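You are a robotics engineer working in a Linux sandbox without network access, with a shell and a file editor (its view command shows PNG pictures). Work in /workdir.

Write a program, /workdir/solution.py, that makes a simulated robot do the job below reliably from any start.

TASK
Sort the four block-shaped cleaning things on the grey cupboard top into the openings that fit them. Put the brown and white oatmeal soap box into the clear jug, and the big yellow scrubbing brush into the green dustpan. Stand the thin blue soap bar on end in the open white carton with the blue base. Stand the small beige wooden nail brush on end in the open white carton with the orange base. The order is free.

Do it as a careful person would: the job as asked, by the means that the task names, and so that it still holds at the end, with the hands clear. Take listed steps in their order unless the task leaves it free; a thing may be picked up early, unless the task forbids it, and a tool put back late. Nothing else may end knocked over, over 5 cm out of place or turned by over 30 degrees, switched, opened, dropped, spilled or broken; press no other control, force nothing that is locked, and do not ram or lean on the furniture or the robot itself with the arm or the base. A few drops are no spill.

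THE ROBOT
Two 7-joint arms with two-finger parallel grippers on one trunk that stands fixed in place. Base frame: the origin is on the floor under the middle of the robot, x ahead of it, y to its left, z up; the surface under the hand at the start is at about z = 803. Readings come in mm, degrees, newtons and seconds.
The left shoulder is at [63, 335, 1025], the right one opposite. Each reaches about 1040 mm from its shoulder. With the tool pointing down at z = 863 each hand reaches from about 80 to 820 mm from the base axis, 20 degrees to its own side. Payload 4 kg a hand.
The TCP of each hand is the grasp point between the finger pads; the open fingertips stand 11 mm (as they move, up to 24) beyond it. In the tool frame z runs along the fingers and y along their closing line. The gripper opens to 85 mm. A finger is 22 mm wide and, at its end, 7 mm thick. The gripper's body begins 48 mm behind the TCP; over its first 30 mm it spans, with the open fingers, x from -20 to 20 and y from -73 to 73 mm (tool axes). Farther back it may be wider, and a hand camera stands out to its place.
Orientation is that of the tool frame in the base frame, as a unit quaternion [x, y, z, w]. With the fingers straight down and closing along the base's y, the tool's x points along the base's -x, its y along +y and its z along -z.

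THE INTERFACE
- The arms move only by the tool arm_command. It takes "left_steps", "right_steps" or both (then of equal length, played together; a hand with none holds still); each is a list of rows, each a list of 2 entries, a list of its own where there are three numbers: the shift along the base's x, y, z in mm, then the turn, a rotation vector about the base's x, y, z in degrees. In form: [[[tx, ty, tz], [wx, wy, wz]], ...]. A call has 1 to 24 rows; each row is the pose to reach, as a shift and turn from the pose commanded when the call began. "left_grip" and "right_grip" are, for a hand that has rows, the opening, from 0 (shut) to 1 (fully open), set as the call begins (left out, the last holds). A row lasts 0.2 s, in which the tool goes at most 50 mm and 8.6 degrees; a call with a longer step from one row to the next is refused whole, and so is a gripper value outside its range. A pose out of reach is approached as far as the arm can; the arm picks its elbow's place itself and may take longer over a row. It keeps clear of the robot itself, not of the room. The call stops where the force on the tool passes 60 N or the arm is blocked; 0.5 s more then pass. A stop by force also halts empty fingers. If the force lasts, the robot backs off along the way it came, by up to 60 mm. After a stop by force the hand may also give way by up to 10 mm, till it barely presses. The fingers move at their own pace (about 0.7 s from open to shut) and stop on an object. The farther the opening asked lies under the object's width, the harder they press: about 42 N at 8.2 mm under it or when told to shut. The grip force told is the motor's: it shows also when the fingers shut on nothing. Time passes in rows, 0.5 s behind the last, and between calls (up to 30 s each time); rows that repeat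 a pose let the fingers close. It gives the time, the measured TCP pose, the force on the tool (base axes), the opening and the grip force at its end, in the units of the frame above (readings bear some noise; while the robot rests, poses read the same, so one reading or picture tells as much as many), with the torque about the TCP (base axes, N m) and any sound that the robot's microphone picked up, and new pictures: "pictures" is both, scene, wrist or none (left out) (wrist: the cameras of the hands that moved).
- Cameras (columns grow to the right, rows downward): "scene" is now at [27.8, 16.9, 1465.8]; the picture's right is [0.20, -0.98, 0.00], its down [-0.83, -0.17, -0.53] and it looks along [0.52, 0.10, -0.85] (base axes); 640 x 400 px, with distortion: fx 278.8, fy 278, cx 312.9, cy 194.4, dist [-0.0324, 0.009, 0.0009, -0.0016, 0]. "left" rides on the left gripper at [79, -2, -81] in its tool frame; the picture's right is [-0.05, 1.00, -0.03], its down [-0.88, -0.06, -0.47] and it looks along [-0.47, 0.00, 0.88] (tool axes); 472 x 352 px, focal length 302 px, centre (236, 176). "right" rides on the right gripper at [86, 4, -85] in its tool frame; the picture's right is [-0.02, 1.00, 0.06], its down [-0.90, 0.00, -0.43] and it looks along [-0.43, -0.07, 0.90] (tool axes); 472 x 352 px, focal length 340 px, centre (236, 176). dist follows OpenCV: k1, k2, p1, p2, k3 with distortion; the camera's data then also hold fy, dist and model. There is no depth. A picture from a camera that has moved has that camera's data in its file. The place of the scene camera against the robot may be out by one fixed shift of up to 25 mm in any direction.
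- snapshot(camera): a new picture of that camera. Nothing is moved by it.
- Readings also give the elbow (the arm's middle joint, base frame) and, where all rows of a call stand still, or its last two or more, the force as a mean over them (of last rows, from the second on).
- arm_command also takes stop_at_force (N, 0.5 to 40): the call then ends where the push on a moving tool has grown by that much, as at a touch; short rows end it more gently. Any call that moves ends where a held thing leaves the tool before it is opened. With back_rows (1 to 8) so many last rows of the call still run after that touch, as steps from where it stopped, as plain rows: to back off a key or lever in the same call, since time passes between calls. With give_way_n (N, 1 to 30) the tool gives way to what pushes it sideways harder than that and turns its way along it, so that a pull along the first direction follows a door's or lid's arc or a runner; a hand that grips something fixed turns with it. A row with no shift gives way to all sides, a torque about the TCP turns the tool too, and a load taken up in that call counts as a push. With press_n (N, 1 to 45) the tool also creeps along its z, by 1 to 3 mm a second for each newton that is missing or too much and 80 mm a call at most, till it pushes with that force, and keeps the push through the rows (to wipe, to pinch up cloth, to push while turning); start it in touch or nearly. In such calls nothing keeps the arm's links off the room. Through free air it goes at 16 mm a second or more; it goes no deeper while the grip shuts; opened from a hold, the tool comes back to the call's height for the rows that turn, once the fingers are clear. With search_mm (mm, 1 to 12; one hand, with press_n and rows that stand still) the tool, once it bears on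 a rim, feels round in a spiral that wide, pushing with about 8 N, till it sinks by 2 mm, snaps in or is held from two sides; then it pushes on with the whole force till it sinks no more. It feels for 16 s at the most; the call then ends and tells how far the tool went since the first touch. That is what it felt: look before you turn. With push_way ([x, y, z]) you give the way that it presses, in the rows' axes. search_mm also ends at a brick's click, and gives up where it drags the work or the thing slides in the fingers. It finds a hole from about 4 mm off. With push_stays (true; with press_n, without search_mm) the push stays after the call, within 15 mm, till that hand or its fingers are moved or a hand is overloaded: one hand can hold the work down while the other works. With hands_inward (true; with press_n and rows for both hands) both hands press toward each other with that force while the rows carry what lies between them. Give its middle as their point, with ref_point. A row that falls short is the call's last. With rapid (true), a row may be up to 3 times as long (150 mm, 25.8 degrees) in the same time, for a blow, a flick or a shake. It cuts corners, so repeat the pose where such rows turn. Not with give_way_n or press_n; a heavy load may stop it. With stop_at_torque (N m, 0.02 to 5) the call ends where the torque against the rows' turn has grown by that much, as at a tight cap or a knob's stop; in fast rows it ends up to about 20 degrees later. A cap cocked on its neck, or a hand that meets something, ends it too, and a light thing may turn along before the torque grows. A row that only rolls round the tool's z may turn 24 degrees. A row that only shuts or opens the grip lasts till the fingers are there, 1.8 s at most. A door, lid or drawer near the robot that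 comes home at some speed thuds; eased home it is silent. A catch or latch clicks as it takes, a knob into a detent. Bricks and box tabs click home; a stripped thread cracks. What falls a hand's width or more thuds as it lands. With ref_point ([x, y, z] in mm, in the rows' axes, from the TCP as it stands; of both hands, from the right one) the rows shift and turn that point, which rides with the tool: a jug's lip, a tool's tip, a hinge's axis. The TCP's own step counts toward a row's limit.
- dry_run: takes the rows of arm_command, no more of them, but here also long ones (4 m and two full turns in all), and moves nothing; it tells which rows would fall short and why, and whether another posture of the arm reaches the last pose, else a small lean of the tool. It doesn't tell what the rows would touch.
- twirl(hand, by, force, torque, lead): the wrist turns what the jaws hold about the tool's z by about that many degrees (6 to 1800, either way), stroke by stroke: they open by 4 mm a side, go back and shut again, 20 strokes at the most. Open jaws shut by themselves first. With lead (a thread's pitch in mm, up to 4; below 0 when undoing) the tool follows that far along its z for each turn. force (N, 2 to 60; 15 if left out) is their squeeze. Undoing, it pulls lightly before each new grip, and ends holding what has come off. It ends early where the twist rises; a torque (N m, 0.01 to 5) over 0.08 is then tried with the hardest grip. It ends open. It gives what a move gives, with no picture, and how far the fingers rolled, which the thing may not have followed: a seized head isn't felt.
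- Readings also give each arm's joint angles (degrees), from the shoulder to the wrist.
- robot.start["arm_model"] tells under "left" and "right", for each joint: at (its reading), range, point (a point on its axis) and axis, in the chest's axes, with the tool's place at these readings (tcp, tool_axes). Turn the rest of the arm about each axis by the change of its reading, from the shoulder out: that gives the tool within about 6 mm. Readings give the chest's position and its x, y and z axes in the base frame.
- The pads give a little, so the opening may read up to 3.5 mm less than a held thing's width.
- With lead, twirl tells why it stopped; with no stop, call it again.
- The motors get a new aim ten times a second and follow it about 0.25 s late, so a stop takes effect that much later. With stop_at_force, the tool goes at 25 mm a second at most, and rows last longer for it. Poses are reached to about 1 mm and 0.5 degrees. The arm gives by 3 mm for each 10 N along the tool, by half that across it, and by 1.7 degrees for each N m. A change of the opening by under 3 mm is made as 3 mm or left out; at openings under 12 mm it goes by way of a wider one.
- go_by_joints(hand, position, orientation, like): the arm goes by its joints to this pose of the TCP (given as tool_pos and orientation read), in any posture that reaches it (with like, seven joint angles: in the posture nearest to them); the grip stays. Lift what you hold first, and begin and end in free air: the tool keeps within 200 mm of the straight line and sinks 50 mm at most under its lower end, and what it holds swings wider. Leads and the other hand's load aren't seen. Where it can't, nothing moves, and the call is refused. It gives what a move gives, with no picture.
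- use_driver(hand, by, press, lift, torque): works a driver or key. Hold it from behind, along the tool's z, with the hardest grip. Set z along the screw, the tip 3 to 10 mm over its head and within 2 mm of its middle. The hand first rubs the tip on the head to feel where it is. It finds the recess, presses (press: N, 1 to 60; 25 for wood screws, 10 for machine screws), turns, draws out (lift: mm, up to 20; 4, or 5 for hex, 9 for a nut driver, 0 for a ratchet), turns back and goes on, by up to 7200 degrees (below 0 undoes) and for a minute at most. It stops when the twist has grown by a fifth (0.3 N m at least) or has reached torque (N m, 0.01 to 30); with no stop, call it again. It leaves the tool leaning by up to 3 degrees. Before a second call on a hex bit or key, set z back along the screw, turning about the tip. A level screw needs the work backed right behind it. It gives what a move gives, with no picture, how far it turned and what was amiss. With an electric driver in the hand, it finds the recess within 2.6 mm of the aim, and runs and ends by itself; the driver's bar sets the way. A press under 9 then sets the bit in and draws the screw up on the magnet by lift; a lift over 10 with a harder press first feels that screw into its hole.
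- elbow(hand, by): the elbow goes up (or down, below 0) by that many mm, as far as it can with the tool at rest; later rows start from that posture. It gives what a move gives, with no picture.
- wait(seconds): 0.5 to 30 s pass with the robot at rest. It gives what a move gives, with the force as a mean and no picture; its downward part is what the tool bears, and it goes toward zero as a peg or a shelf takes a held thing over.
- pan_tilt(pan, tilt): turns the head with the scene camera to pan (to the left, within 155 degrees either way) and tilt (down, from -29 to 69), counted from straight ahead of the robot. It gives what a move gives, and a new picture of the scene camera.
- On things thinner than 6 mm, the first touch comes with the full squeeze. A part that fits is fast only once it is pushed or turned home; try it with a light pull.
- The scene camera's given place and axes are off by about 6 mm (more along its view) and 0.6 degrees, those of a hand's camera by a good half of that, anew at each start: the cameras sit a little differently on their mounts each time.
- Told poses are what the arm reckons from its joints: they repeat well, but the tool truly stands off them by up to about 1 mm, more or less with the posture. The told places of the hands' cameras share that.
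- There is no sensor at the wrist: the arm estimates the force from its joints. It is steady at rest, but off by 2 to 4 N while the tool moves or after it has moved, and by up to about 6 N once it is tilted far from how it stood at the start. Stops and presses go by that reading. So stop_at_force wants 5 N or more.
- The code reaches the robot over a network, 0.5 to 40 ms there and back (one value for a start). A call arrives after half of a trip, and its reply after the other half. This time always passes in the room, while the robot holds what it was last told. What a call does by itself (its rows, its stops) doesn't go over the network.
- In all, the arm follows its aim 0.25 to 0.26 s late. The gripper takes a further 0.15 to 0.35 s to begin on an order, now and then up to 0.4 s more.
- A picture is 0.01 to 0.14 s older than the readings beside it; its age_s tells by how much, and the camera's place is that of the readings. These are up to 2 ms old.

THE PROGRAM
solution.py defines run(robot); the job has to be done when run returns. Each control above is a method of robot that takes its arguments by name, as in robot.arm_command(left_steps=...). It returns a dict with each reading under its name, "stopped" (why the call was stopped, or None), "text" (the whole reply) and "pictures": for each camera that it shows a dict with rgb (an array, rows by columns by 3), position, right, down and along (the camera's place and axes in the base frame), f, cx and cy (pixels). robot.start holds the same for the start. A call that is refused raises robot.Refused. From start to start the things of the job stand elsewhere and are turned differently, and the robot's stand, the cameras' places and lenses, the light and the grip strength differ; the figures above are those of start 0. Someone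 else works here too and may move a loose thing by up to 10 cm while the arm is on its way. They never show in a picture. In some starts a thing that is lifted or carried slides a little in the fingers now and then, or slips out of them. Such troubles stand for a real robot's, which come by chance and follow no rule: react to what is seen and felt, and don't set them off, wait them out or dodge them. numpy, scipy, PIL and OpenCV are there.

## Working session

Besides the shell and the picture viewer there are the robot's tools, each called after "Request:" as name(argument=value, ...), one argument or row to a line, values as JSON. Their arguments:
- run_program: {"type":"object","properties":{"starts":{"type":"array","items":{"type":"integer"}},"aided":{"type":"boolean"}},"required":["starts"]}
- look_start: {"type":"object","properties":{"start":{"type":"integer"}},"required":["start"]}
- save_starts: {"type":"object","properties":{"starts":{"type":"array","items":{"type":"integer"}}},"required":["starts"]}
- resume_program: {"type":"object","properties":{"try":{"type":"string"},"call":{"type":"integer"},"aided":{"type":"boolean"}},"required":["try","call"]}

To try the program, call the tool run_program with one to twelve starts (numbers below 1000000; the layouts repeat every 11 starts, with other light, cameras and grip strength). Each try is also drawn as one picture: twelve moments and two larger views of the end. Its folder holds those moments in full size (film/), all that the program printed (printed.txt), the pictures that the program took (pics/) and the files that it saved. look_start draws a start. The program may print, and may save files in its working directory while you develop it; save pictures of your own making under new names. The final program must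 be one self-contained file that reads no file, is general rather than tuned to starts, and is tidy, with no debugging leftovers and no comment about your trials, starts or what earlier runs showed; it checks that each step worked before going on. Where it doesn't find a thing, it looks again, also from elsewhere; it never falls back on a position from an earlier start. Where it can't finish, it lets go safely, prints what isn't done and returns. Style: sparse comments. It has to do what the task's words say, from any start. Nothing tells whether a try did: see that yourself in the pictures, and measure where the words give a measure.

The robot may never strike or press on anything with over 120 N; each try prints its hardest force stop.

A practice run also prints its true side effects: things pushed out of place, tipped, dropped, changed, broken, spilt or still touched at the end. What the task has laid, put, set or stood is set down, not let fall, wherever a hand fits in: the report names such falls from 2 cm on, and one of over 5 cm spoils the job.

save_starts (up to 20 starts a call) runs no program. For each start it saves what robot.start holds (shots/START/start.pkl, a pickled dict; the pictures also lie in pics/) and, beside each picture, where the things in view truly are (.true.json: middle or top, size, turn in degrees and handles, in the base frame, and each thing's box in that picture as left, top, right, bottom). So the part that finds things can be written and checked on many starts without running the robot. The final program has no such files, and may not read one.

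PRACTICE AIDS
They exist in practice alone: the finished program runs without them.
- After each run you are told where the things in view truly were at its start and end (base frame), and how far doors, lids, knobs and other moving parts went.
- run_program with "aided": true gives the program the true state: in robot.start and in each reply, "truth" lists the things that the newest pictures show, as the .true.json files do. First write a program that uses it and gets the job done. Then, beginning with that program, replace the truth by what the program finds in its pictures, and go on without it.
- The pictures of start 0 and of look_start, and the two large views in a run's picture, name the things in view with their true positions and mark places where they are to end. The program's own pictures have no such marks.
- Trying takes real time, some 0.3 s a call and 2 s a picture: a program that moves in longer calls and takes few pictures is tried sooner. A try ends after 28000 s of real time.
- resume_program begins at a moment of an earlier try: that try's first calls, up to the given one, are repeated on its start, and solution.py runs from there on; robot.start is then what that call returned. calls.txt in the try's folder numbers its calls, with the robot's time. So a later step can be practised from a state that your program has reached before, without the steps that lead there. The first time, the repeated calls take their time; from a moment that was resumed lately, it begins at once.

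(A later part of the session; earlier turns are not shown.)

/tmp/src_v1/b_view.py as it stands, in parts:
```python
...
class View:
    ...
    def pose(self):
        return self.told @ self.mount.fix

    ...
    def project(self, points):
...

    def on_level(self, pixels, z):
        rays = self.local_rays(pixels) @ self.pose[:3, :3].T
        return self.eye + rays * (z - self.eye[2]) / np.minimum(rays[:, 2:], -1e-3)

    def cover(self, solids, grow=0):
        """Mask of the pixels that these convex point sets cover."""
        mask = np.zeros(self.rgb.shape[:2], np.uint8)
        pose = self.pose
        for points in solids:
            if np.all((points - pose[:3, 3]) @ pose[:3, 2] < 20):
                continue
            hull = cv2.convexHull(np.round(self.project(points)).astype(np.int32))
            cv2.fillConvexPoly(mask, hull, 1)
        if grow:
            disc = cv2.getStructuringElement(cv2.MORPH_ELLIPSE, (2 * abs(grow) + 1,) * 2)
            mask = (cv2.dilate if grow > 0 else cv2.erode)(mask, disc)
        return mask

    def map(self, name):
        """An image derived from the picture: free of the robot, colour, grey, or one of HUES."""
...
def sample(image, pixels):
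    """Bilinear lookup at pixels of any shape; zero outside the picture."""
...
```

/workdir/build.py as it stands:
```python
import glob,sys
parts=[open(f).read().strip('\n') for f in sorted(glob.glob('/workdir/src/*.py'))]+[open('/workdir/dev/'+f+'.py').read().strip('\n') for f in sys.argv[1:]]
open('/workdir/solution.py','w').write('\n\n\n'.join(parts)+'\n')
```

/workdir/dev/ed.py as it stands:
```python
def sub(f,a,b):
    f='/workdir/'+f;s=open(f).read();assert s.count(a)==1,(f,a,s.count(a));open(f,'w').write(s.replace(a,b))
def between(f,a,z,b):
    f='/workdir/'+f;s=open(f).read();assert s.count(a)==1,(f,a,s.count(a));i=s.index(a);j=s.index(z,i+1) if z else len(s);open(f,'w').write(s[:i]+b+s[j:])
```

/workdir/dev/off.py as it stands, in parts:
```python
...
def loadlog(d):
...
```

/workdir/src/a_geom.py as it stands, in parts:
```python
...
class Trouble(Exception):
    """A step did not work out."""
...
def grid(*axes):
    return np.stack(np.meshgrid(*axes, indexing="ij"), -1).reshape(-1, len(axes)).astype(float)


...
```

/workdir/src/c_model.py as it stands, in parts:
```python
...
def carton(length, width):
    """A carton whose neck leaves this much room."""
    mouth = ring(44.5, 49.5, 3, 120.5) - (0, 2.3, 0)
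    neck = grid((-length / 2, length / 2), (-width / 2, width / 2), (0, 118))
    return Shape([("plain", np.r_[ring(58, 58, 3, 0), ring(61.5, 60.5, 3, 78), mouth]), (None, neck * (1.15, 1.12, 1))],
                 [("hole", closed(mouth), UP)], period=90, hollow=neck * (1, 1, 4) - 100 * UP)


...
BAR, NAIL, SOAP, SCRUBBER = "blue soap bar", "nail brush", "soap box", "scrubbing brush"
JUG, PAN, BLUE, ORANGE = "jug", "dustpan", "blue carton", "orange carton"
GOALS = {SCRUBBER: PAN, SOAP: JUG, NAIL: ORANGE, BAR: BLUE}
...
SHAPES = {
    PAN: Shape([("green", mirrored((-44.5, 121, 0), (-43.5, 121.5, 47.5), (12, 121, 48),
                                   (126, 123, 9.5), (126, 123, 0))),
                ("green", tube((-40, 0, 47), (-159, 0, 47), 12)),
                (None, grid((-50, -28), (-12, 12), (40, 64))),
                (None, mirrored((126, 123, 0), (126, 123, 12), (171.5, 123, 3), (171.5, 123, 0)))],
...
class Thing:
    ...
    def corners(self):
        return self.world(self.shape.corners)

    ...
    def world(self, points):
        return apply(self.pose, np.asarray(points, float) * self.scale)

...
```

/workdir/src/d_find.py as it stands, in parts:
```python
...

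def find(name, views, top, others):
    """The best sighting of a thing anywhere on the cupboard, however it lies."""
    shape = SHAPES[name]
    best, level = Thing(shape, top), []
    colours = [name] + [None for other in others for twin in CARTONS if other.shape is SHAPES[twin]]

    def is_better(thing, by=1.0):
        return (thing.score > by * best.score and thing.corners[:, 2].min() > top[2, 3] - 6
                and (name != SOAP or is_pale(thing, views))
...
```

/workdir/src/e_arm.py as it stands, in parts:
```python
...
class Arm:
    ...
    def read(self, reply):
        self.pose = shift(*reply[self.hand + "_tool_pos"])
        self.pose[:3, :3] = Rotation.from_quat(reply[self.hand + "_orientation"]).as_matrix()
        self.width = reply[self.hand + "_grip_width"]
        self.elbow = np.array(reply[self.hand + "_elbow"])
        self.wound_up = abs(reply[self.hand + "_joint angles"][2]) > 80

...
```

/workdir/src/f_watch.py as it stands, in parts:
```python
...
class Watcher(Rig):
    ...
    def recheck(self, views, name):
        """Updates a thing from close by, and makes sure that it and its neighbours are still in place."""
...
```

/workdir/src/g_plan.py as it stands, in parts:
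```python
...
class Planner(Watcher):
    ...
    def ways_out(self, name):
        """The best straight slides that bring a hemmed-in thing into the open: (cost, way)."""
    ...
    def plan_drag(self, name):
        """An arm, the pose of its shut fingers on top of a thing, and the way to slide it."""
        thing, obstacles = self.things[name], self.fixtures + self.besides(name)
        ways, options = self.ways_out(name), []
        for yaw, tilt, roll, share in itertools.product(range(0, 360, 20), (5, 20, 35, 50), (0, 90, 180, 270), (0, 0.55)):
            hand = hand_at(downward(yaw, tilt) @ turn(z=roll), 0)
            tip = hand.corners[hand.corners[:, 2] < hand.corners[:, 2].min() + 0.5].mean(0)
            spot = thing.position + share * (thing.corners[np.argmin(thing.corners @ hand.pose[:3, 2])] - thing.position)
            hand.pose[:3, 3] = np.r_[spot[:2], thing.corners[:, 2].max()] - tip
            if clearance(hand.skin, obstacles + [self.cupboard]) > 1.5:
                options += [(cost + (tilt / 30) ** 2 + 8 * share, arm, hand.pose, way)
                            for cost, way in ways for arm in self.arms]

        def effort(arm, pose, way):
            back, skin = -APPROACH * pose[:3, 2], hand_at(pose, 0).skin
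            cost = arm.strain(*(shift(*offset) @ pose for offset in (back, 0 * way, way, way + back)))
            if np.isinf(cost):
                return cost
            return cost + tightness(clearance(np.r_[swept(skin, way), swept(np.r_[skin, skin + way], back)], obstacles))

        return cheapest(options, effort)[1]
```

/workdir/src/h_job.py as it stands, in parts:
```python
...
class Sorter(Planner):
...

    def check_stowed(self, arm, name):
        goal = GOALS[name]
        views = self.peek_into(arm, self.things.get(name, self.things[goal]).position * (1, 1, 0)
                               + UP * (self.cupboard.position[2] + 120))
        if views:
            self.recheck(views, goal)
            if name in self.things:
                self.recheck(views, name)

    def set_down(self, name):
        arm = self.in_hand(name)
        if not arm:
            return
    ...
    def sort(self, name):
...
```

```bash
cd /workdir && python - <<'E'
exec(open('/workdir/dev/ed.py').read())
between('src/b_view.py','    def on_level(','    def cover(','')
sub('src/d_find.py','def find(name, views, top, others):','''def shows_inside(carton, hue, views):
    """Whether something of this colour stands just below the carton's mouth."""
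    spots = carton.world(grid(np.arange(-16, 17, 2), np.arange(-16, 17, 2), [105]))
    return any(np.mean(sample(view.map(hue), view.project(spots)) > 0.22) > 0.15 for view in views)


def find(name, views, top, others):''')
sub('src/h_job.py','''            if name in self.things:
                self.recheck(views, name)
''','''            if name in self.things:
                self.recheck(views, name)
            elif name == NAIL and not shows_inside(self.things[goal], "warm", views):
                self.done.discard(name)
                raise Trouble(f"it does not show in the {goal}")
''')
sub('src/h_job.py','''    def check_stowed(self, arm, name):
''','''    def check_stowed(self, arm, name):
        """Looks into the opening. The bar stands too deep to be seen; the next survey would find it outside."""
''')
sub('src/g_plan.py','''        ways, options = self.ways_out(name), []
        for yaw, tilt, roll, share in itertools.product(range(0, 360, 20), (5, 20, 35, 50), (0, 90, 180, 270), (0, 0.55)):
''','''        ways, options = self.ways_out(name), []
        for yaw, tilt, roll, share in grid(range(0, 360, 20), (5, 20, 35, 50), (0, 90, 180, 270), (0, 0.55)):
''')
sub('src/g_plan.py','''            spot = thing.position + share * (thing.corners[np.argmin(thing.corners @ hand.pose[:3, 2])] - thing.position)
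''','''            spot = (1 - share) * thing.position + share * thing.corners[np.argmin(thing.corners @ hand.pose[:3, 2])]
''')
E
cat > dev/mouth2.py <<'E'
exec(open('/workdir/dev/off.py').read())
import re
R={NAIL:[],BAR:[]}
for d in sys.argv[1:]:
    V,top=loadlog(d);L=open(d+'/log.txt').read().split('\n')
    for k,l in enumerate(L):
        m=re.search(r'check_stowed \w+ (nail brush|blue soap bar) FINAL',l)
        if not m or 'carton v' not in L[k-1]:continue
        i=int(re.search(r'carton v(\d+)',L[k-1])[1]);c=V[i].things[GOALS[m[1]]]
        c=c if isinstance(c,Thing) else Thing(SHAPES[ORANGE],*c)
        spots = c.world(grid(np.arange(-16, 17, 2), np.arange(-16, 17, 2), [105]))
        R[m[1]].append(max(np.mean(sample(v.map('warm'), v.project(spots)) > 0.22) for v in V[i:i+2]))
for n in R:print(n,np.sort(R[n]).round(2).tolist())
E
OMP_NUM_THREADS=1 python dev/mouth2.py runs/025* runs/019* runs/018* runs/017*; awk 'length>120{print FILENAME": "FNR": "length}' src/*.py
```

```text
nail brush [0.44, 0.46, 0.46, 0.47, 0.49, 0.51, 0.51, 0.52, 0.52, 0.54, 0.54, 0.54, 0.54, 0.54, 0.54, 0.55, 0.55, 0.55, 0.55, 0.55, 0.56, 0.56, 0.56, 0.56, 0.56, 0.56, 0.57, 0.57, 0.57, 0.57, 0.57, 0.58, 0.58, 0.58, 0.59, 0.6, 0.61, 0.61, 0.62, 0.68, 0.71, 0.82]
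blue soap bar [0.0, 0.0, 0.0, 0.0, 0.0, 0.0, 0.0, 0.0, 0.0, 0.0, 0.0, 0.0, 0.0, 0.0, 0.0, 0.0, 0.0, 0.0, 0.0, 0.0, 0.0, 0.0, 0.0, 0.0, 0.0, 0.0, 0.0, 0.0, 0.0, 0.0, 0.0, 0.0, 0.0, 0.0, 0.02, 0.02, 0.07, 0.11, 0.25, 0.36, 0.44]
```

```bash
cd /workdir && sed -i 's/V\[i:i+2\]/V[i:i+1]/' dev/mouth2.py && OMP_NUM_THREADS=1 python dev/mouth2.py runs/025* runs/019* runs/018* runs/017* | sed -E 's/(0.0, )+/0.. /' | cut -c1-100; python - <<'E'
exec(open('/workdir/dev/ed.py').read())
sub('src/d_find.py','def shows_inside(carton, hue, views):','def shows_inside(carton, hue, view):')
sub('src/d_find.py','    return any(np.mean(sample(view.map(hue), view.project(spots)) > 0.22) > 0.15 for view in views)','    return np.mean(sample(view.map(hue), view.project(spots)) > 0.22) > 0.2')
sub('src/h_job.py','"warm", views):','"warm", views[0]):')
E
python build.py; OMP_NUM_THREADS=1 timeout 500 python dev/fuzz.py "range(80,96)" 2>&1 | cut -c1-150; grep -n -E "#" solution.py | grep -v -- "-----"; grep -n -E "open\(|pickle|truth|import " solution.py
```

```text
nail brush [0.44, 0.46, 0.46, 0.47, 0.49, 0.51, 0.51, 0.52, 0.52, 0.54, 0.54, 0.54, 0.54, 0.54, 0.54
blue soap bar [0.. 0.0]
89 blue soap bar rest0 [-53. -72.] (5, 'jug') there is no room for the fingers around it 4s nopick3s
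ok 15
466:# Around the cupboard, in its frame: wall, window sill, window, and the cabinet to its right.
526:# Freedom of a fit: shifts along and turns about three axes, and scale.
532:# Share of a thing's outline that has to lie on clear edges.
763:        # It may be propped up on something.
1052:    # Pictures of a tour: the point looked at (cupboard frame, y to the hand's side), distance, yaw, tilt.
1055:    # How a load may have moved in the fingers: across and along them, and turned between the pads.
1302:            # The bar enters along the mouth's longer side; turned inside, it lets the fingers go deeper.
1545:            # Shut again, the fingers cannot wedge in the opening, and they show that they are empty.
1595:            # What leaves the hand over a narrow opening counts as inside until it is seen elsewhere.
7:import contextlib
8:import functools
9:import itertools
11:import cv2
12:import numpy as np
13:from scipy import ndimage
14:from scipy.optimize import least_squares
15:from scipy.spatial import ConvexHull
16:from scipy.spatial.transform import Rotation
```

```bash
cd /workdir && python build.py && python -c "import ast;ast.parse(open('solution.py').read())" && wc -l solution.py && tail -12 solution.py && grep -n "shows_inside" solution.py && ls runs | tail -3 && md5sum solution.py
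```

```text
1691 solution.py
            for name in GOALS:
                self.deal_with(name)
            self.attempt("survey", self.survey, *SHAPES)
            if len(self.done) == len(GOALS) and not self.unsure:
                break


def run(robot):
    sorter = Sorter(robot)
    sorter.work()
    for name, goal in GOALS.items():
        print(f"The {name} is in the {goal}." if name in sorter.done else f"NOT DONE: the {name} is not in the {goal}.")
731:def shows_inside(carton, hue, view):
1614:            elif name == NAIL and not shows_inside(self.things[goal], "warm", views[0]):
025_start59
025_start60
025_start61
e2b6e989eeefefbaf1120e87ea98ad77  solution.py
```

Request:
run_program(
  starts=[100,101,102,103,104,105,106,107,108,109,110],
)

```text
start 100: the program ran to its end; ended at 738 s after 416 calls; force stops 0; side effects: none; picture: runs/026_start100/film.png
truly, at the start (base frame, mm): blue soap bar middle [334.0, -57.0, 796.0], turned 30.0 degrees; light bulb box middle [339.0, -191.0, 850.0], turned -89.0 degrees; nail brush middle [528.0, -186.0, 808.0], turned 123.0 degrees; light bulb box middle [642.0, -205.0, 850.0], turned 13.0 degrees; soap box middle [506.0, -71.0, 808.0], turned 94.0 degrees; measuring jug middle [510.0, 51.0, 864.0], turned -171.0 degrees; scrubbing brush middle [358.0, 63.0, 833.0], turned 116.0 degrees; dustpan middle [505.0, 312.0, 823.0], turned 176.0 degrees
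truly, at the end (base frame, mm): light bulb box middle [339.0, -191.0, 850.0], turned -89.0 degrees; nail brush middle [646.0, -205.0, 842.0], turned 100.0 degrees; light bulb box middle [642.0, -205.0, 850.0], turned 13.0 degrees; soap box middle [526.0, 56.0, 841.0], turned 171.0 degrees; measuring jug middle [510.0, 51.0, 864.0], turned -171.0 degrees; scrubbing brush middle [464.0, 315.0, 837.0], turned -95.0 degrees; dustpan middle [505.0, 312.0, 823.0], turned 176.0 degrees
truly, parts that move: right cupboard door turns from 0 (shut) to 108 (open) degrees: 0 at the start, 0 to 0 on the way, 0 at the end
nail brush: it did not go into the orange carton
nail brush: the left hand has lost what it held
The scrubbing brush is in the dustpan.
The soap box is in the jug.
The nail brush is in the orange carton.
The blue soap bar is in the blue carton.

start 101: the program ran to its end; ended at 546 s after 322 calls; force stops 0; side effects: none; picture: runs/026_start101/film.png
truly, at the start (base frame, mm): blue soap bar middle [613.0, -241.0, 808.0], turned -19.0 degrees; light bulb box middle [379.0, -30.0, 863.0], turned 97.0 degrees; nail brush middle [427.0, -271.0, 821.0], turned -50.0 degrees; light bulb box middle [337.0, -268.0, 863.0], turned 2.0 degrees; soap box middle [399.0, -150.0, 821.0], turned -77.0 degrees; measuring jug middle [570.0, -11.0, 876.0], turned 154.0 degrees; scrubbing brush middle [366.0, 141.0, 846.0], turned 175.0 degrees; dustpan middle [520.0, 278.0, 835.0], turned 168.0 degrees
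truly, at the end (base frame, mm): light bulb box middle [378.0, -30.0, 863.0], turned 96.0 degrees; nail brush middle [333.0, -268.0, 854.0], turned 4.0 degrees; light bulb box middle [337.0, -268.0, 863.0], turned 2.0 degrees; soap box middle [594.0, -14.0, 854.0], turned 75.0 degrees; measuring jug middle [569.0, -12.0, 876.0], turned 155.0 degrees; scrubbing brush middle [481.0, 287.0, 849.0], turned -102.0 degrees; dustpan middle [520.0, 278.0, 835.0], turned 168.0 degrees
truly, parts that move: right cupboard door turns from 0 (shut) to 108 (open) degrees: 0 at the start, 0 to 0 on the way, 0 at the end
scrubbing brush: the scrubbing brush does not show where it was
The scrubbing brush is in the dustpan.
The soap box is in the jug.
The nail brush is in the orange carton.
The blue soap bar is in the blue carton.

start 102: the program ran to its end; ended at 476 s after 281 calls; force stops 0; side effects: none; picture: runs/026_start102/film.png
truly, at the start (base frame, mm): blue soap bar middle [530.0, -299.0, 810.0], turned -111.0 degrees; light bulb box middle [576.0, -148.0, 865.0], turned 63.0 degrees; nail brush middle [439.0, -214.0, 823.0], turned -87.0 degrees; light bulb box middle [615.0, -64.0, 865.0], turned -37.0 degrees; soap box middle [356.0, 18.0, 823.0], turned 162.0 degrees; measuring jug middle [582.0, 93.0, 878.0], turned 109.0 degrees; scrubbing brush middle [381.0, 174.0, 848.0], turned -172.0 degrees; dustpan middle [516.0, 344.0, 838.0], turned -176.0 degrees
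truly, at the end (base frame, mm): light bulb box middle [577.0, -148.0, 865.0], turned 63.0 degrees; nail brush middle [613.0, -68.0, 856.0], turned -127.0 degrees; light bulb box middle [615.0, -64.0, 865.0], turned -37.0 degrees; soap box middle [588.0, 78.0, 856.0], turned 102.0 degrees; measuring jug middle [582.0, 93.0, 878.0], turned 109.0 degrees; scrubbing brush middle [475.0, 343.0, 852.0], turned -87.0 degrees; dustpan middle [516.0, 344.0, 838.0], turned -176.0 degrees
truly, parts that move: right cupboard door turns from 0 (shut) to 108 (open) degrees: 0 at the start, 0 to 0 on the way, 0 at the end; left cupboard door turns from 0 (shut) to 108 (open) degrees: 0 at the start, 0 to 0 on the way, 0 at the end
The scrubbing brush is in the dustpan.
The soap box is in the jug.
The nail brush is in the orange carton.
The blue soap bar is in the blue carton.

start 103: the program ran to its end; ended at 678 s after 394 calls; force stops 0; side effects: none; picture: runs/026_start103/film.png
truly, at the start (base frame, mm): blue soap bar middle [630.0, -335.0, 810.0], turned 34.0 degrees; light bulb box middle [497.0, -122.0, 864.0], turned -33.0 degrees; nail brush middle [353.0, -30.0, 822.0], turned -90.0 degrees; light bulb box middle [366.0, -267.0, 864.0], turned -89.0 degrees; soap box middle [458.0, -8.0, 822.0], turned 93.0 degrees; measuring jug middle [580.0, 50.0, 878.0], turned 82.0 degrees; scrubbing brush middle [394.0, 127.0, 847.0], turned -169.0 degrees; dustpan middle [536.0, 288.0, 837.0], turned -180.0 degrees
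truly, at the end (base frame, mm): light bulb box middle [497.0, -122.0, 864.0], turned -34.0 degrees; nail brush middle [368.0, -279.0, 856.0], turned 91.0 degrees; light bulb box middle [366.0, -271.0, 864.0], turned -89.0 degrees; soap box middle [577.0, 29.0, 855.0], turned 93.0 degrees; measuring jug middle [580.0, 50.0, 878.0], turned 82.0 degrees; scrubbing brush middle [497.0, 288.0, 851.0], turned -89.0 degrees; dustpan middle [537.0, 288.0, 837.0], turned -179.0 degrees
truly, parts that move: right cupboard door turns from 0 (shut) to 108 (open) degrees: 0 at the start, 0 to 0 on the way, 0 at the end
scrubbing brush: the left hand has lost what it held
nail brush: the nail brush does not show where it was
The scrubbing brush is in the dustpan.
The soap box is in the jug.
The nail brush is in the orange carton.
The blue soap bar is in the blue carton.

start 104: the program ran to its end; ended at 532 s after 302 calls; force stops 0; side effects: none; picture: runs/026_start104/film.png
truly, at the start (base frame, mm): blue soap bar middle [413.0, -257.0, 805.0], turned -128.0 degrees; light bulb box middle [486.0, -173.0, 860.0], turned -158.0 degrees; nail brush middle [350.0, 14.0, 818.0], turned 70.0 degrees; light bulb box middle [621.0, -215.0, 860.0], turned 6.0 degrees; soap box middle [451.0, -9.0, 818.0], turned 37.0 degrees; measuring jug middle [577.0, 64.0, 873.0], turned 90.0 degrees; scrubbing brush middle [354.0, 108.0, 843.0], turned -169.0 degrees; dustpan middle [476.0, 289.0, 832.0], turned -176.0 degrees
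truly, at the end (base frame, mm): light bulb box middle [488.0, -173.0, 860.0], turned -153.0 degrees; light bulb box middle [621.0, -214.0, 860.0], turned 6.0 degrees; soap box middle [581.0, 51.0, 851.0], turned 68.0 degrees; measuring jug middle [577.0, 64.0, 873.0], turned 90.0 degrees; scrubbing brush middle [434.0, 286.0, 846.0], turned -86.0 degrees; dustpan middle [476.0, 289.0, 832.0], turned -176.0 degrees
truly, parts that move: right cupboard door turns from 0 (shut) to 108 (open) degrees: 0 at the start, 0 to 0 on the way, 0 at the end
nail brush: it did not go into the orange carton
The scrubbing brush is in the dustpan.
The soap box is in the jug.
The nail brush is in the orange carton.
The blue soap bar is in the blue carton.

start 105: the program ran to its end; ended at 837 s after 466 calls; force stops 0; side effects: none; picture: runs/026_start105/film.png
truly, at the start (base frame, mm): blue soap bar middle [541.0, -139.0, 803.0], turned -61.0 degrees; light bulb box middle [660.0, -155.0, 857.0], turned 57.0 degrees; nail brush middle [399.0, -242.0, 815.0], turned -112.0 degrees; light bulb box middle [398.0, -68.0, 857.0], turned -5.0 degrees; soap box middle [450.0, 60.0, 815.0], turned 66.0 degrees; measuring jug middle [607.0, -3.0, 871.0], turned 7.0 degrees; scrubbing brush middle [402.0, 155.0, 840.0], turned -170.0 degrees; dustpan middle [518.0, 311.0, 830.0], turned 176.0 degrees
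truly, at the end (base frame, mm): light bulb box middle [660.0, -156.0, 857.0], turned 57.0 degrees; nail brush middle [390.0, -65.0, 849.0], turned 175.0 degrees; light bulb box middle [397.0, -68.0, 857.0], turned -5.0 degrees; soap box middle [591.0, -6.0, 848.0], turned -2.0 degrees; measuring jug middle [606.0, -3.0, 871.0], turned 6.0 degrees; scrubbing brush middle [477.0, 315.0, 844.0], turned -94.0 degrees; dustpan middle [518.0, 311.0, 830.0], turned 176.0 degrees
truly, parts that move: right cupboard door turns from 0 (shut) to 108 (open) degrees: 0 at the start, 0 to 0 on the way, 0 at the end; top drawer tower drawer slides from 0 (shut) to 304 (open) mm: 0 at the start, 0 to 0 on the way, 0 at the end
nail brush: the right hand has lost what it held
blue soap bar: the right hand has lost what it held
blue soap bar: sliding it into the open
The scrubbing brush is in the dustpan.
The soap box is in the jug.
The nail brush is in the orange carton.
The blue soap bar is in the blue carton.

start 106: the program ran to its end; ended at 547 s after 309 calls; force stops 0; side effects: none; picture: runs/026_start106/film.png
truly, at the start (base frame, mm): blue soap bar middle [350.0, -143.0, 808.0], turned 166.0 degrees; light bulb box middle [427.0, -321.0, 863.0], turned -77.0 degrees; nail brush middle [282.0, -238.0, 821.0], turned -84.0 degrees; light bulb box middle [564.0, -197.0, 863.0], turned 177.0 degrees; soap box middle [425.0, -48.0, 821.0], turned 59.0 degrees; measuring jug middle [554.0, 27.0, 876.0], turned 72.0 degrees; scrubbing brush middle [311.0, 4.0, 846.0], turned 89.0 degrees; dustpan middle [450.0, 246.0, 836.0], turned 172.0 degrees
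truly, at the end (base frame, mm): light bulb box middle [427.0, -320.0, 863.0], turned -76.0 degrees; nail brush middle [568.0, -192.0, 854.0], turned -89.0 degrees; light bulb box middle [564.0, -196.0, 863.0], turned 177.0 degrees; soap box middle [551.0, 12.0, 854.0], turned 66.0 degrees; measuring jug middle [554.0, 27.0, 876.0], turned 72.0 degrees; scrubbing brush middle [410.0, 251.0, 850.0], turned -98.0 degrees; dustpan middle [450.0, 246.0, 836.0], turned 172.0 degrees
truly, parts that move: right cupboard door turns from 0 (shut) to 108 (open) degrees: 0 at the start, 0 to 0 on the way, 0 at the end
The scrubbing brush is in the dustpan.
The soap box is in the jug.
The nail brush is in the orange carton.
The blue soap bar is in the blue carton.

start 107: the program ran to its end; ended at 768 s after 418 calls; force stops 0; side effects: none; picture: runs/026_start107/film.png
truly, at the start (base frame, mm): blue soap bar middle [408.0, -201.0, 801.0], turned -151.0 degrees; light bulb box middle [638.0, -149.0, 855.0], turned 55.0 degrees; nail brush middle [673.0, -56.0, 813.0], turned 123.0 degrees; light bulb box middle [509.0, -21.0, 855.0], turned -66.0 degrees; soap box middle [381.0, -28.0, 813.0], turned -31.0 degrees; measuring jug middle [573.0, 137.0, 869.0], turned 26.0 degrees; scrubbing brush middle [383.0, 236.0, 838.0], turned 179.0 degrees; dustpan middle [492.0, 417.0, 828.0], turned -168.0 degrees
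truly, at the end (base frame, mm): light bulb box middle [638.0, -149.0, 855.0], turned 55.0 degrees; nail brush middle [508.0, -14.0, 847.0], turned 114.0 degrees; light bulb box middle [509.0, -21.0, 855.0], turned -66.0 degrees; soap box middle [559.0, 128.0, 846.0], turned 15.0 degrees; measuring jug middle [573.0, 137.0, 869.0], turned 26.0 degrees; scrubbing brush middle [452.0, 410.0, 842.0], turned -79.0 degrees; dustpan middle [492.0, 417.0, 828.0], turned -168.0 degrees
truly, parts that move: right cupboard door turns from 0 (shut) to 108 (open) degrees: 0 at the start, 0 to 0 on the way, 0 at the end
blue soap bar: the left hand has lost what it held
blue soap bar: the left hand has lost what it held
The scrubbing brush is in the dustpan.
The soap box is in the jug.
The nail brush is in the orange carton.
The blue soap bar is in the blue carton.

start 108: the program ran to its end; ended at 877 s after 472 calls; force stops 0; side effects: none; picture: runs/026_start108/film.png
truly, at the start (base frame, mm): blue soap bar middle [374.0, -271.0, 809.0], turned 58.0 degrees; light bulb box middle [637.0, -326.0, 864.0], turned 121.0 degrees; nail brush middle [512.0, -229.0, 822.0], turned 121.0 degrees; light bulb box middle [631.0, -229.0, 864.0], turned 103.0 degrees; soap box middle [428.0, -91.0, 822.0], turned -138.0 degrees; measuring jug middle [626.0, -51.0, 877.0], turned 108.0 degrees; scrubbing brush middle [413.0, 51.0, 847.0], turned 178.0 degrees; dustpan middle [468.0, 284.0, 836.0], turned 17.0 degrees
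truly, at the end (base frame, mm): light bulb box middle [637.0, -326.0, 864.0], turned 122.0 degrees; nail brush middle [638.0, -245.0, 855.0], turned 121.0 degrees; light bulb box middle [635.0, -243.0, 864.0], turned 106.0 degrees; soap box middle [640.0, -65.0, 855.0], turned 55.0 degrees; measuring jug middle [626.0, -51.0, 877.0], turned 108.0 degrees; scrubbing brush middle [508.0, 294.0, 850.0], turned 107.0 degrees; dustpan middle [468.0, 284.0, 836.0], turned 17.0 degrees
truly, parts that move: right cupboard door turns from 0 (shut) to 108 (open) degrees: 0 at the start, 0 to 0 on the way, 0 at the end
scrubbing brush: the scrubbing brush does not show where it was
nail brush: the orange carton does not show where it was
blue soap bar: the left hand has lost what it held
blue soap bar: the left hand has lost what it held
The scrubbing brush is in the dustpan.
The soap box is in the jug.
The nail brush is in the orange carton.
The blue soap bar is in the blue carton.

start 109: the program ran to its end; ended at 683 s after 371 calls; force stops 0; side effects: none; picture: runs/026_start109/film.png
truly, at the start (base frame, mm): blue soap bar middle [498.0, -265.0, 798.0], turned 4.0 degrees; light bulb box middle [506.0, -174.0, 852.0], turned 80.0 degrees; nail brush middle [500.0, -80.0, 810.0], turned 152.0 degrees; light bulb box middle [378.0, -169.0, 852.0], turned -88.0 degrees; soap box middle [456.0, 52.0, 810.0], turned 11.0 degrees; measuring jug middle [650.0, 59.0, 866.0], turned 74.0 degrees; scrubbing brush middle [423.0, 132.0, 835.0], turned -172.0 degrees; dustpan middle [562.0, 279.0, 825.0], turned 166.0 degrees
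truly, at the end (base frame, mm): light bulb box middle [506.0, -174.0, 852.0], turned 80.0 degrees; nail brush middle [380.0, -177.0, 843.0], turned -88.0 degrees; light bulb box middle [378.0, -171.0, 852.0], turned -88.0 degrees; soap box middle [656.0, 45.0, 843.0], turned 37.0 degrees; measuring jug middle [650.0, 59.0, 866.0], turned 74.0 degrees; scrubbing brush middle [523.0, 289.0, 839.0], turned -104.0 degrees; dustpan middle [562.0, 279.0, 825.0], turned 166.0 degrees
truly, parts that move: right cupboard door turns from 0 (shut) to 108 (open) degrees: 0 at the start, 0 to 0 on the way, 0 at the end
blue soap bar: the left hand has lost what it held
The scrubbing brush is in the dustpan.
The soap box is in the jug.
The nail brush is in the orange carton.
The blue soap bar is in the blue carton.

start 110: the program ran to its end; ended at 702 s after 394 calls; force stops 0; side effects: none; picture: runs/026_start110/film.png
truly, at the start (base frame, mm): blue soap bar middle [548.0, -45.0, 808.0], turned -111.0 degrees; light bulb box middle [437.0, -209.0, 862.0], turned -10.0 degrees; nail brush middle [339.0, -255.0, 820.0], turned 125.0 degrees; light bulb box middle [319.0, 70.0, 862.0], turned 16.0 degrees; soap box middle [440.0, 108.0, 820.0], turned 172.0 degrees; measuring jug middle [569.0, 118.0, 876.0], turned 69.0 degrees; scrubbing brush middle [361.0, 220.0, 845.0], turned 175.0 degrees; dustpan middle [509.0, 374.0, 835.0], turned 173.0 degrees
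truly, at the end (base frame, mm): light bulb box middle [437.0, -209.0, 862.0], turned -11.0 degrees; nail brush middle [331.0, 72.0, 854.0], turned -164.0 degrees; light bulb box middle [324.0, 71.0, 862.0], turned 16.0 degrees; soap box middle [566.0, 114.0, 853.0], turned 79.0 degrees; measuring jug middle [571.0, 118.0, 876.0], turned 71.0 degrees; scrubbing brush middle [469.0, 379.0, 849.0], turned -97.0 degrees; dustpan middle [509.0, 374.0, 835.0], turned 173.0 degrees
truly, parts that move: left cupboard door turns from 0 (shut) to 108 (open) degrees: 0 at the start, 0 to 0 on the way, 0 at the end; right cupboard door turns from 0 (shut) to 108 (open) degrees: 0 at the start, 0 to 0 on the way, 0 at the end
scrubbing brush: the fingers closed to 15 mm, which is not its width
soap box: the left hand has lost what it held
blue soap bar: the left hand has lost what it held
The scrubbing brush is in the dustpan.
The soap box is in the jug.
The nail brush is in the orange carton.
The blue soap bar is in the blue carton.
```

```bash
cd /workdir && ls runs/026_start109/pics | tail -36 | tr '\n' ' '; echo; cat runs/026_start109/pics/$(ls runs/026_start109/pics | grep json | tail -1); cat > dev/ends.py <<'E'
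import sys,glob,cv2,numpy as np
rows=[]
for d in sys.argv[1:]:
    P=sorted(glob.glob(d+'/pics/*.png'))
    t=[]
    for i in (-17,-15,-14,-13,-11):
        im=cv2.imread(P[i])
        if 'scene' in P[i]:im=im[90:310,170:520]
        im=cv2.resize(im,(260,176),interpolation=cv2.INTER_AREA);cv2.putText(im,d[-3:]+' '+P[i].split('/')[-1][:-4],(2,12),0,.45,(0,0,255));t.append(im)
    rows.append(np.hstack(t))
cv2.imwrite('v/m.png',np.vstack(rows[:6]))
if rows[6:]:cv2.imwrite('v/m2.png',np.vstack(rows[6:]))
E
python dev/ends.py runs/026_*
```

```text
345_scene.json 345_scene.png 349_right.json 349_right.png 350_scene.json 350_scene.png 354_right.json 354_right.png 355_scene.json 355_scene.png 365_right.json 365_right.png 366_scene.json 366_scene.png 369_scene.json 369_scene.png 372_left.json 372_left.png 375_left.json 375_left.png 378_left.json 378_left.png 381_left.json 381_left.png 384_left.json 384_left.png 388_right.json 388_right.png 391_right.json 391_right.png 395_right.json 395_right.png 398_right.json 398_right.png 401_right.json 401_right.png 
{"position": [543.1, -236.2, 1134.0], "right": [-0.9854, -0.1587, -0.0621], "down": [-0.1615, 0.7519, 0.6392], "along": [-0.0547, 0.6399, -0.7665], "f": 352.3, "cx": 236.0, "cy": 176.0, "age_s": 0.076}
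```

View /workdir/v/m.png

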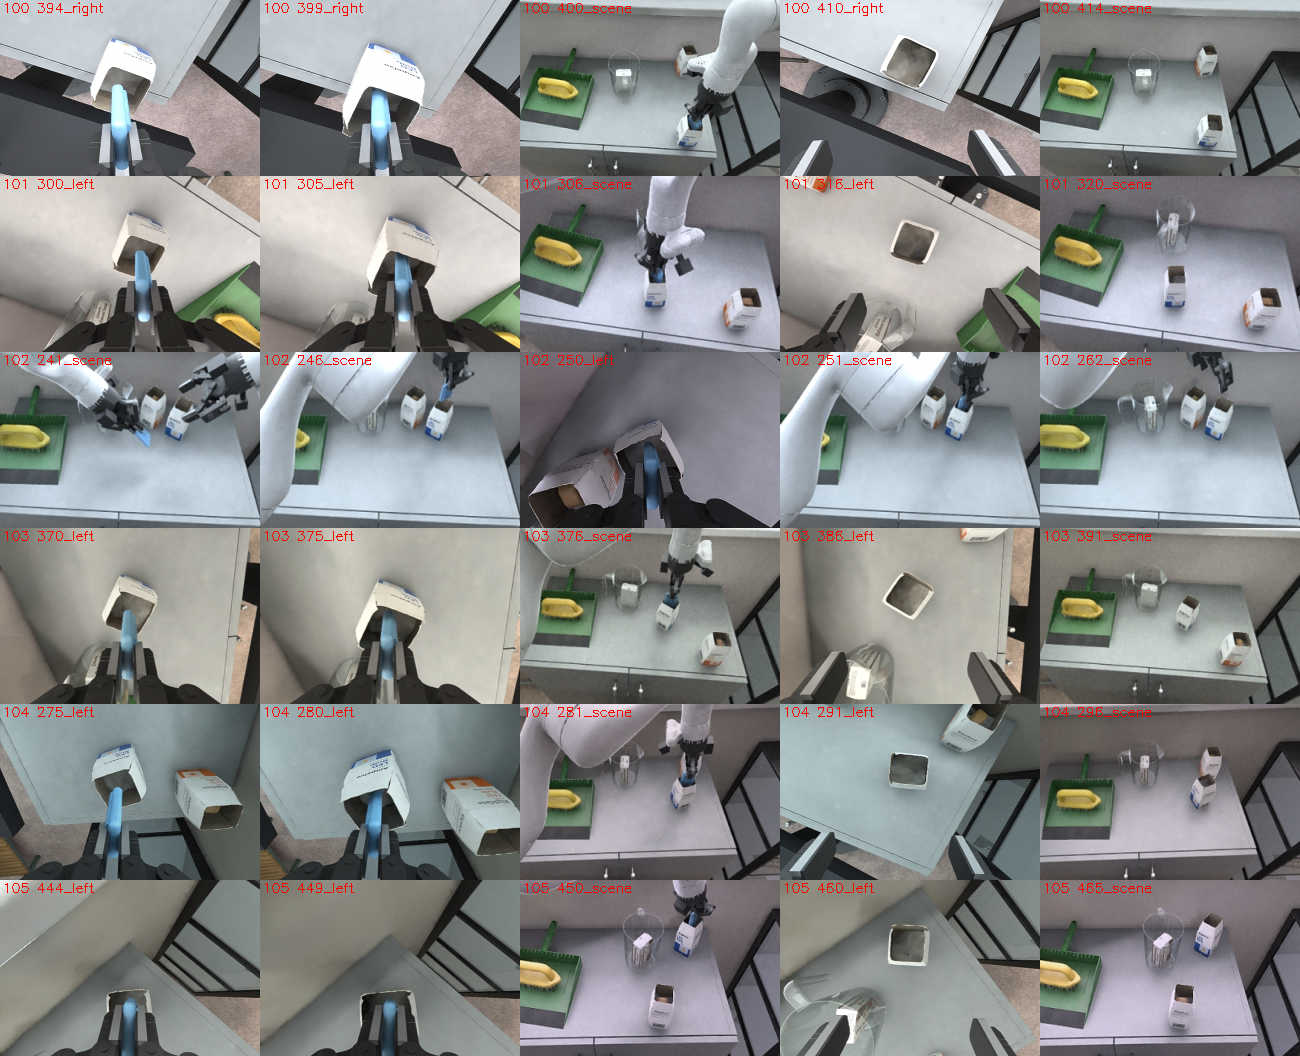

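View /workdir/v/m2.png

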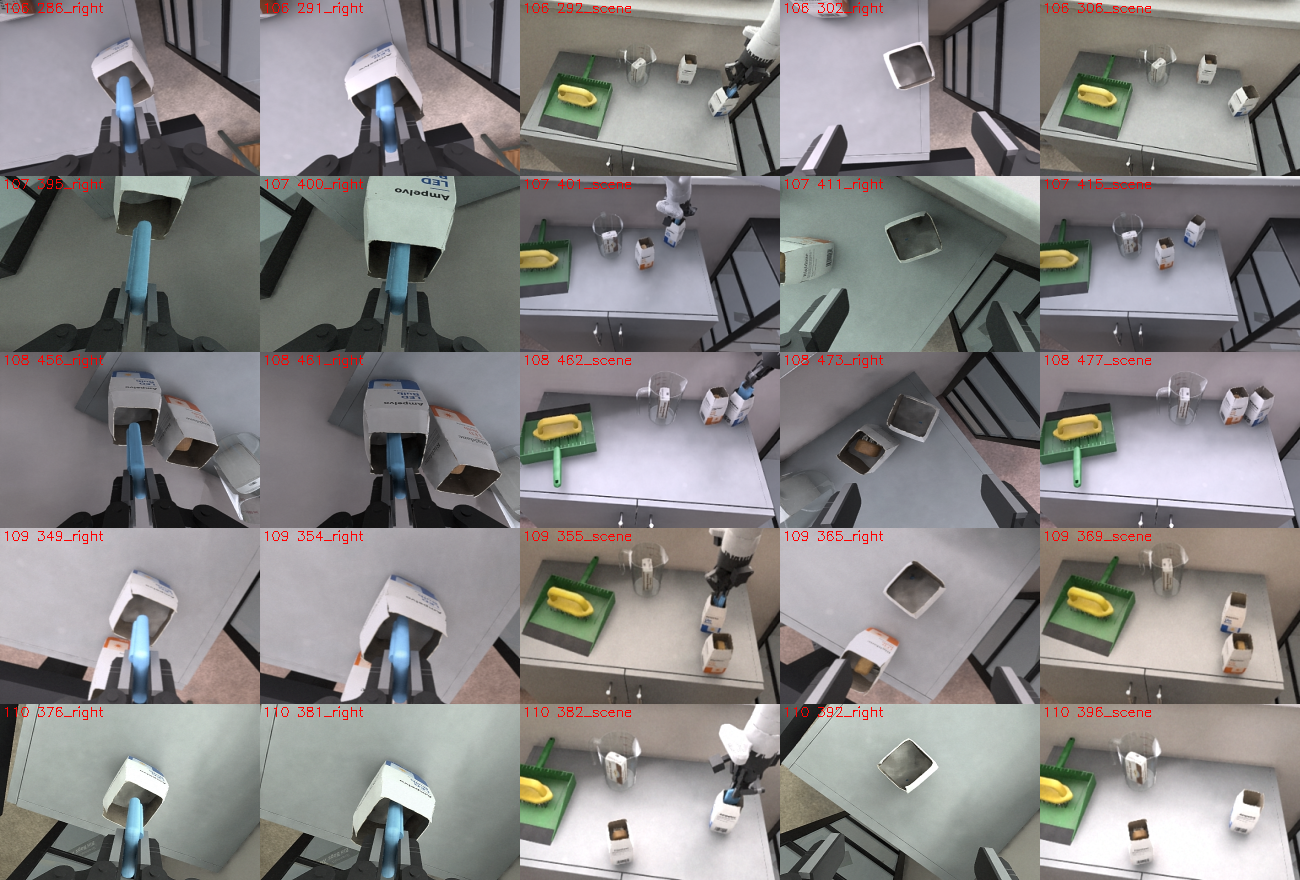

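```bash
cd /workdir && cp solution.py dev/solution_026.py && python build.py log
```

```text
(no output)
```

Request:
run_program(
  starts=[100,102,104,107,108,110],
  aided=true,
)

```text
start 100: the program ran to its end; ended at 733 s after 410 calls; force stops 0; side effects: none; picture: runs/027_start100/film.png
truly, at the start (base frame, mm): blue soap bar middle [334.0, -57.0, 796.0], turned 30.0 degrees; light bulb box middle [339.0, -191.0, 850.0], turned -89.0 degrees; nail brush middle [528.0, -186.0, 808.0], turned 123.0 degrees; light bulb box middle [642.0, -205.0, 850.0], turned 13.0 degrees; soap box middle [506.0, -71.0, 808.0], turned 94.0 degrees; measuring jug middle [510.0, 51.0, 864.0], turned -171.0 degrees; scrubbing brush middle [358.0, 63.0, 833.0], turned 116.0 degrees; dustpan middle [505.0, 312.0, 823.0], turned 176.0 degrees
truly, at the end (base frame, mm): light bulb box middle [339.0, -191.0, 850.0], turned -90.0 degrees; light bulb box middle [642.0, -205.0, 850.0], turned 13.0 degrees; soap box middle [526.0, 57.0, 841.0], turned 167.0 degrees; measuring jug middle [510.0, 51.0, 864.0], turned -171.0 degrees; scrubbing brush middle [464.0, 317.0, 837.0], turned -95.0 degrees; dustpan middle [505.0, 312.0, 823.0], turned 176.0 degrees
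truly, parts that move: right cupboard door turns from 0 (shut) to 108 (open) degrees: 0 at the start, 0 to 0 on the way, 0 at the end
scrubbing brush: the scrubbing brush does not show where it was
The scrubbing brush is in the dustpan.
The soap box is in the jug.
The nail brush is in the orange carton.
The blue soap bar is in the blue carton.

start 102: the program ran to its end; ended at 464 s after 275 calls; force stops 0; side effects: none; picture: runs/027_start102/film.png
truly, at the start (base frame, mm): blue soap bar middle [530.0, -299.0, 810.0], turned -111.0 degrees; light bulb box middle [576.0, -148.0, 865.0], turned 63.0 degrees; nail brush middle [439.0, -214.0, 823.0], turned -87.0 degrees; light bulb box middle [615.0, -64.0, 865.0], turned -37.0 degrees; soap box middle [356.0, 18.0, 823.0], turned 162.0 degrees; measuring jug middle [582.0, 93.0, 878.0], turned 109.0 degrees; scrubbing brush middle [381.0, 174.0, 848.0], turned -172.0 degrees; dustpan middle [516.0, 344.0, 838.0], turned -176.0 degrees
truly, at the end (base frame, mm): light bulb box middle [576.0, -148.0, 865.0], turned 63.0 degrees; nail brush middle [615.0, -70.0, 856.0], turned -127.0 degrees; light bulb box middle [614.0, -64.0, 865.0], turned -37.0 degrees; soap box middle [590.0, 83.0, 856.0], turned 88.0 degrees; measuring jug middle [582.0, 93.0, 878.0], turned 109.0 degrees; scrubbing brush middle [474.0, 342.0, 852.0], turned -87.0 degrees; dustpan middle [516.0, 344.0, 838.0], turned -176.0 degrees
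truly, parts that move: right cupboard door turns from 0 (shut) to 108 (open) degrees: 0 at the start, 0 to 0 on the way, 0 at the end; left cupboard door turns from 0 (shut) to 108 (open) degrees: 0 at the start, 0 to 0 on the way, 0 at the end
The scrubbing brush is in the dustpan.
The soap box is in the jug.
The nail brush is in the orange carton.
The blue soap bar is in the blue carton.

start 104: the program ran to its end; ended at 663 s after 370 calls; force stops 0; side effects: none; picture: runs/027_start104/film.png
truly, at the start (base frame, mm): blue soap bar middle [413.0, -257.0, 805.0], turned -128.0 degrees; light bulb box middle [486.0, -173.0, 860.0], turned -158.0 degrees; nail brush middle [350.0, 14.0, 818.0], turned 70.0 degrees; light bulb box middle [621.0, -215.0, 860.0], turned 6.0 degrees; soap box middle [451.0, -9.0, 818.0], turned 37.0 degrees; measuring jug middle [577.0, 64.0, 873.0], turned 90.0 degrees; scrubbing brush middle [354.0, 108.0, 843.0], turned -169.0 degrees; dustpan middle [476.0, 289.0, 832.0], turned -176.0 degrees
truly, at the end (base frame, mm): light bulb box middle [486.0, -173.0, 860.0], turned -158.0 degrees; nail brush middle [621.0, -211.0, 851.0], turned 77.0 degrees; light bulb box middle [620.0, -215.0, 860.0], turned 5.0 degrees; soap box middle [583.0, 54.0, 851.0], turned -112.0 degrees; measuring jug middle [577.0, 64.0, 873.0], turned 90.0 degrees; scrubbing brush middle [434.0, 287.0, 846.0], turned -86.0 degrees; dustpan middle [476.0, 289.0, 832.0], turned -176.0 degrees
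truly, parts that move: right cupboard door turns from 0 (shut) to 108 (open) degrees: 0 at the start, 0 to 0 on the way, 0 at the end
blue soap bar: the right hand has lost what it held
The scrubbing brush is in the dustpan.
The soap box is in the jug.
The nail brush is in the orange carton.
The blue soap bar is in the blue carton.

start 107: the program ran to its end; ended at 768 s after 419 calls; force stops 0; side effects: none; picture: runs/027_start107/film.png
truly, at the start (base frame, mm): blue soap bar middle [408.0, -201.0, 801.0], turned -151.0 degrees; light bulb box middle [638.0, -149.0, 855.0], turned 55.0 degrees; nail brush middle [673.0, -56.0, 813.0], turned 123.0 degrees; light bulb box middle [509.0, -21.0, 855.0], turned -66.0 degrees; soap box middle [381.0, -28.0, 813.0], turned -31.0 degrees; measuring jug middle [573.0, 137.0, 869.0], turned 26.0 degrees; scrubbing brush middle [383.0, 236.0, 838.0], turned 179.0 degrees; dustpan middle [492.0, 417.0, 828.0], turned -168.0 degrees
truly, at the end (base frame, mm): light bulb box middle [637.0, -149.0, 855.0], turned 55.0 degrees; nail brush middle [509.0, -18.0, 847.0], turned -69.0 degrees; light bulb box middle [509.0, -21.0, 855.0], turned -66.0 degrees; soap box middle [569.0, 130.0, 846.0], turned -167.0 degrees; measuring jug middle [573.0, 136.0, 869.0], turned 26.0 degrees; scrubbing brush middle [452.0, 410.0, 842.0], turned -79.0 degrees; dustpan middle [492.0, 417.0, 828.0], turned -168.0 degrees
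truly, parts that move: right cupboard door turns from 0 (shut) to 108 (open) degrees: 0 at the start, 0 to 0 on the way, 0 at the end
blue soap bar: the left hand has lost what it held
blue soap bar: the left hand has lost what it held
The scrubbing brush is in the dustpan.
The soap box is in the jug.
The nail brush is in the orange carton.
The blue soap bar is in the blue carton.

start 108: the program ran to its end; ended at 831 s after 455 calls; force stops 0; side effects: none; picture: runs/027_start108/film.png
truly, at the start (base frame, mm): blue soap bar middle [374.0, -271.0, 809.0], turned 58.0 degrees; light bulb box middle [637.0, -326.0, 864.0], turned 121.0 degrees; nail brush middle [512.0, -229.0, 822.0], turned 121.0 degrees; light bulb box middle [631.0, -229.0, 864.0], turned 103.0 degrees; soap box middle [428.0, -91.0, 822.0], turned -138.0 degrees; measuring jug middle [626.0, -51.0, 877.0], turned 108.0 degrees; scrubbing brush middle [413.0, 51.0, 847.0], turned 178.0 degrees; dustpan middle [468.0, 284.0, 836.0], turned 17.0 degrees
truly, at the end (base frame, mm): light bulb box middle [637.0, -326.0, 864.0], turned 120.0 degrees; nail brush middle [637.0, -231.0, 855.0], turned 90.0 degrees; light bulb box middle [632.0, -231.0, 864.0], turned 101.0 degrees; soap box middle [634.0, -67.0, 855.0], turned 89.0 degrees; measuring jug middle [626.0, -50.0, 877.0], turned 108.0 degrees; scrubbing brush middle [507.0, 294.0, 850.0], turned 107.0 degrees; dustpan middle [468.0, 284.0, 836.0], turned 17.0 degrees
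truly, parts that move: right cupboard door turns from 0 (shut) to 108 (open) degrees: 0 at the start, 0 to 0 on the way, 0 at the end
nail brush: the nail brush does not show where it was
nail brush: the left hand has lost what it held
nail brush: it did not go into the orange carton
nail brush: it did not go into the orange carton
blue soap bar: the left hand has lost what it held
The scrubbing brush is in the dustpan.
The soap box is in the jug.
The nail brush is in the orange carton.
The blue soap bar is in the blue carton.

start 110: the program ran to its end; ended at 537 s after 303 calls; force stops 0; side effects: none; picture: runs/027_start110/film.png
truly, at the start (base frame, mm): blue soap bar middle [548.0, -45.0, 808.0], turned -111.0 degrees; light bulb box middle [437.0, -209.0, 862.0], turned -10.0 degrees; nail brush middle [339.0, -255.0, 820.0], turned 125.0 degrees; light bulb box middle [319.0, 70.0, 862.0], turned 16.0 degrees; soap box middle [440.0, 108.0, 820.0], turned 172.0 degrees; measuring jug middle [569.0, 118.0, 876.0], turned 69.0 degrees; scrubbing brush middle [361.0, 220.0, 845.0], turned 175.0 degrees; dustpan middle [509.0, 374.0, 835.0], turned 173.0 degrees
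truly, at the end (base frame, mm): light bulb box middle [437.0, -209.0, 862.0], turned -11.0 degrees; nail brush middle [332.0, 73.0, 853.0], turned 16.0 degrees; light bulb box middle [326.0, 71.0, 862.0], turned 16.0 degrees; soap box middle [566.0, 105.0, 853.0], turned 56.0 degrees; measuring jug middle [569.0, 119.0, 876.0], turned 69.0 degrees; scrubbing brush middle [469.0, 379.0, 849.0], turned -97.0 degrees; dustpan middle [509.0, 374.0, 835.0], turned 173.0 degrees
truly, parts that move: left cupboard door turns from 0 (shut) to 108 (open) degrees: 0 at the start, 0 to 0 on the way, 0 at the end; right cupboard door turns from 0 (shut) to 108 (open) degrees: 0 at the start, 0 to 0 on the way, 0 at the end
The scrubbing brush is in the dustpan.
The soap box is in the jug.
The nail brush is in the orange carton.
The blue soap bar is in the blue carton.
```

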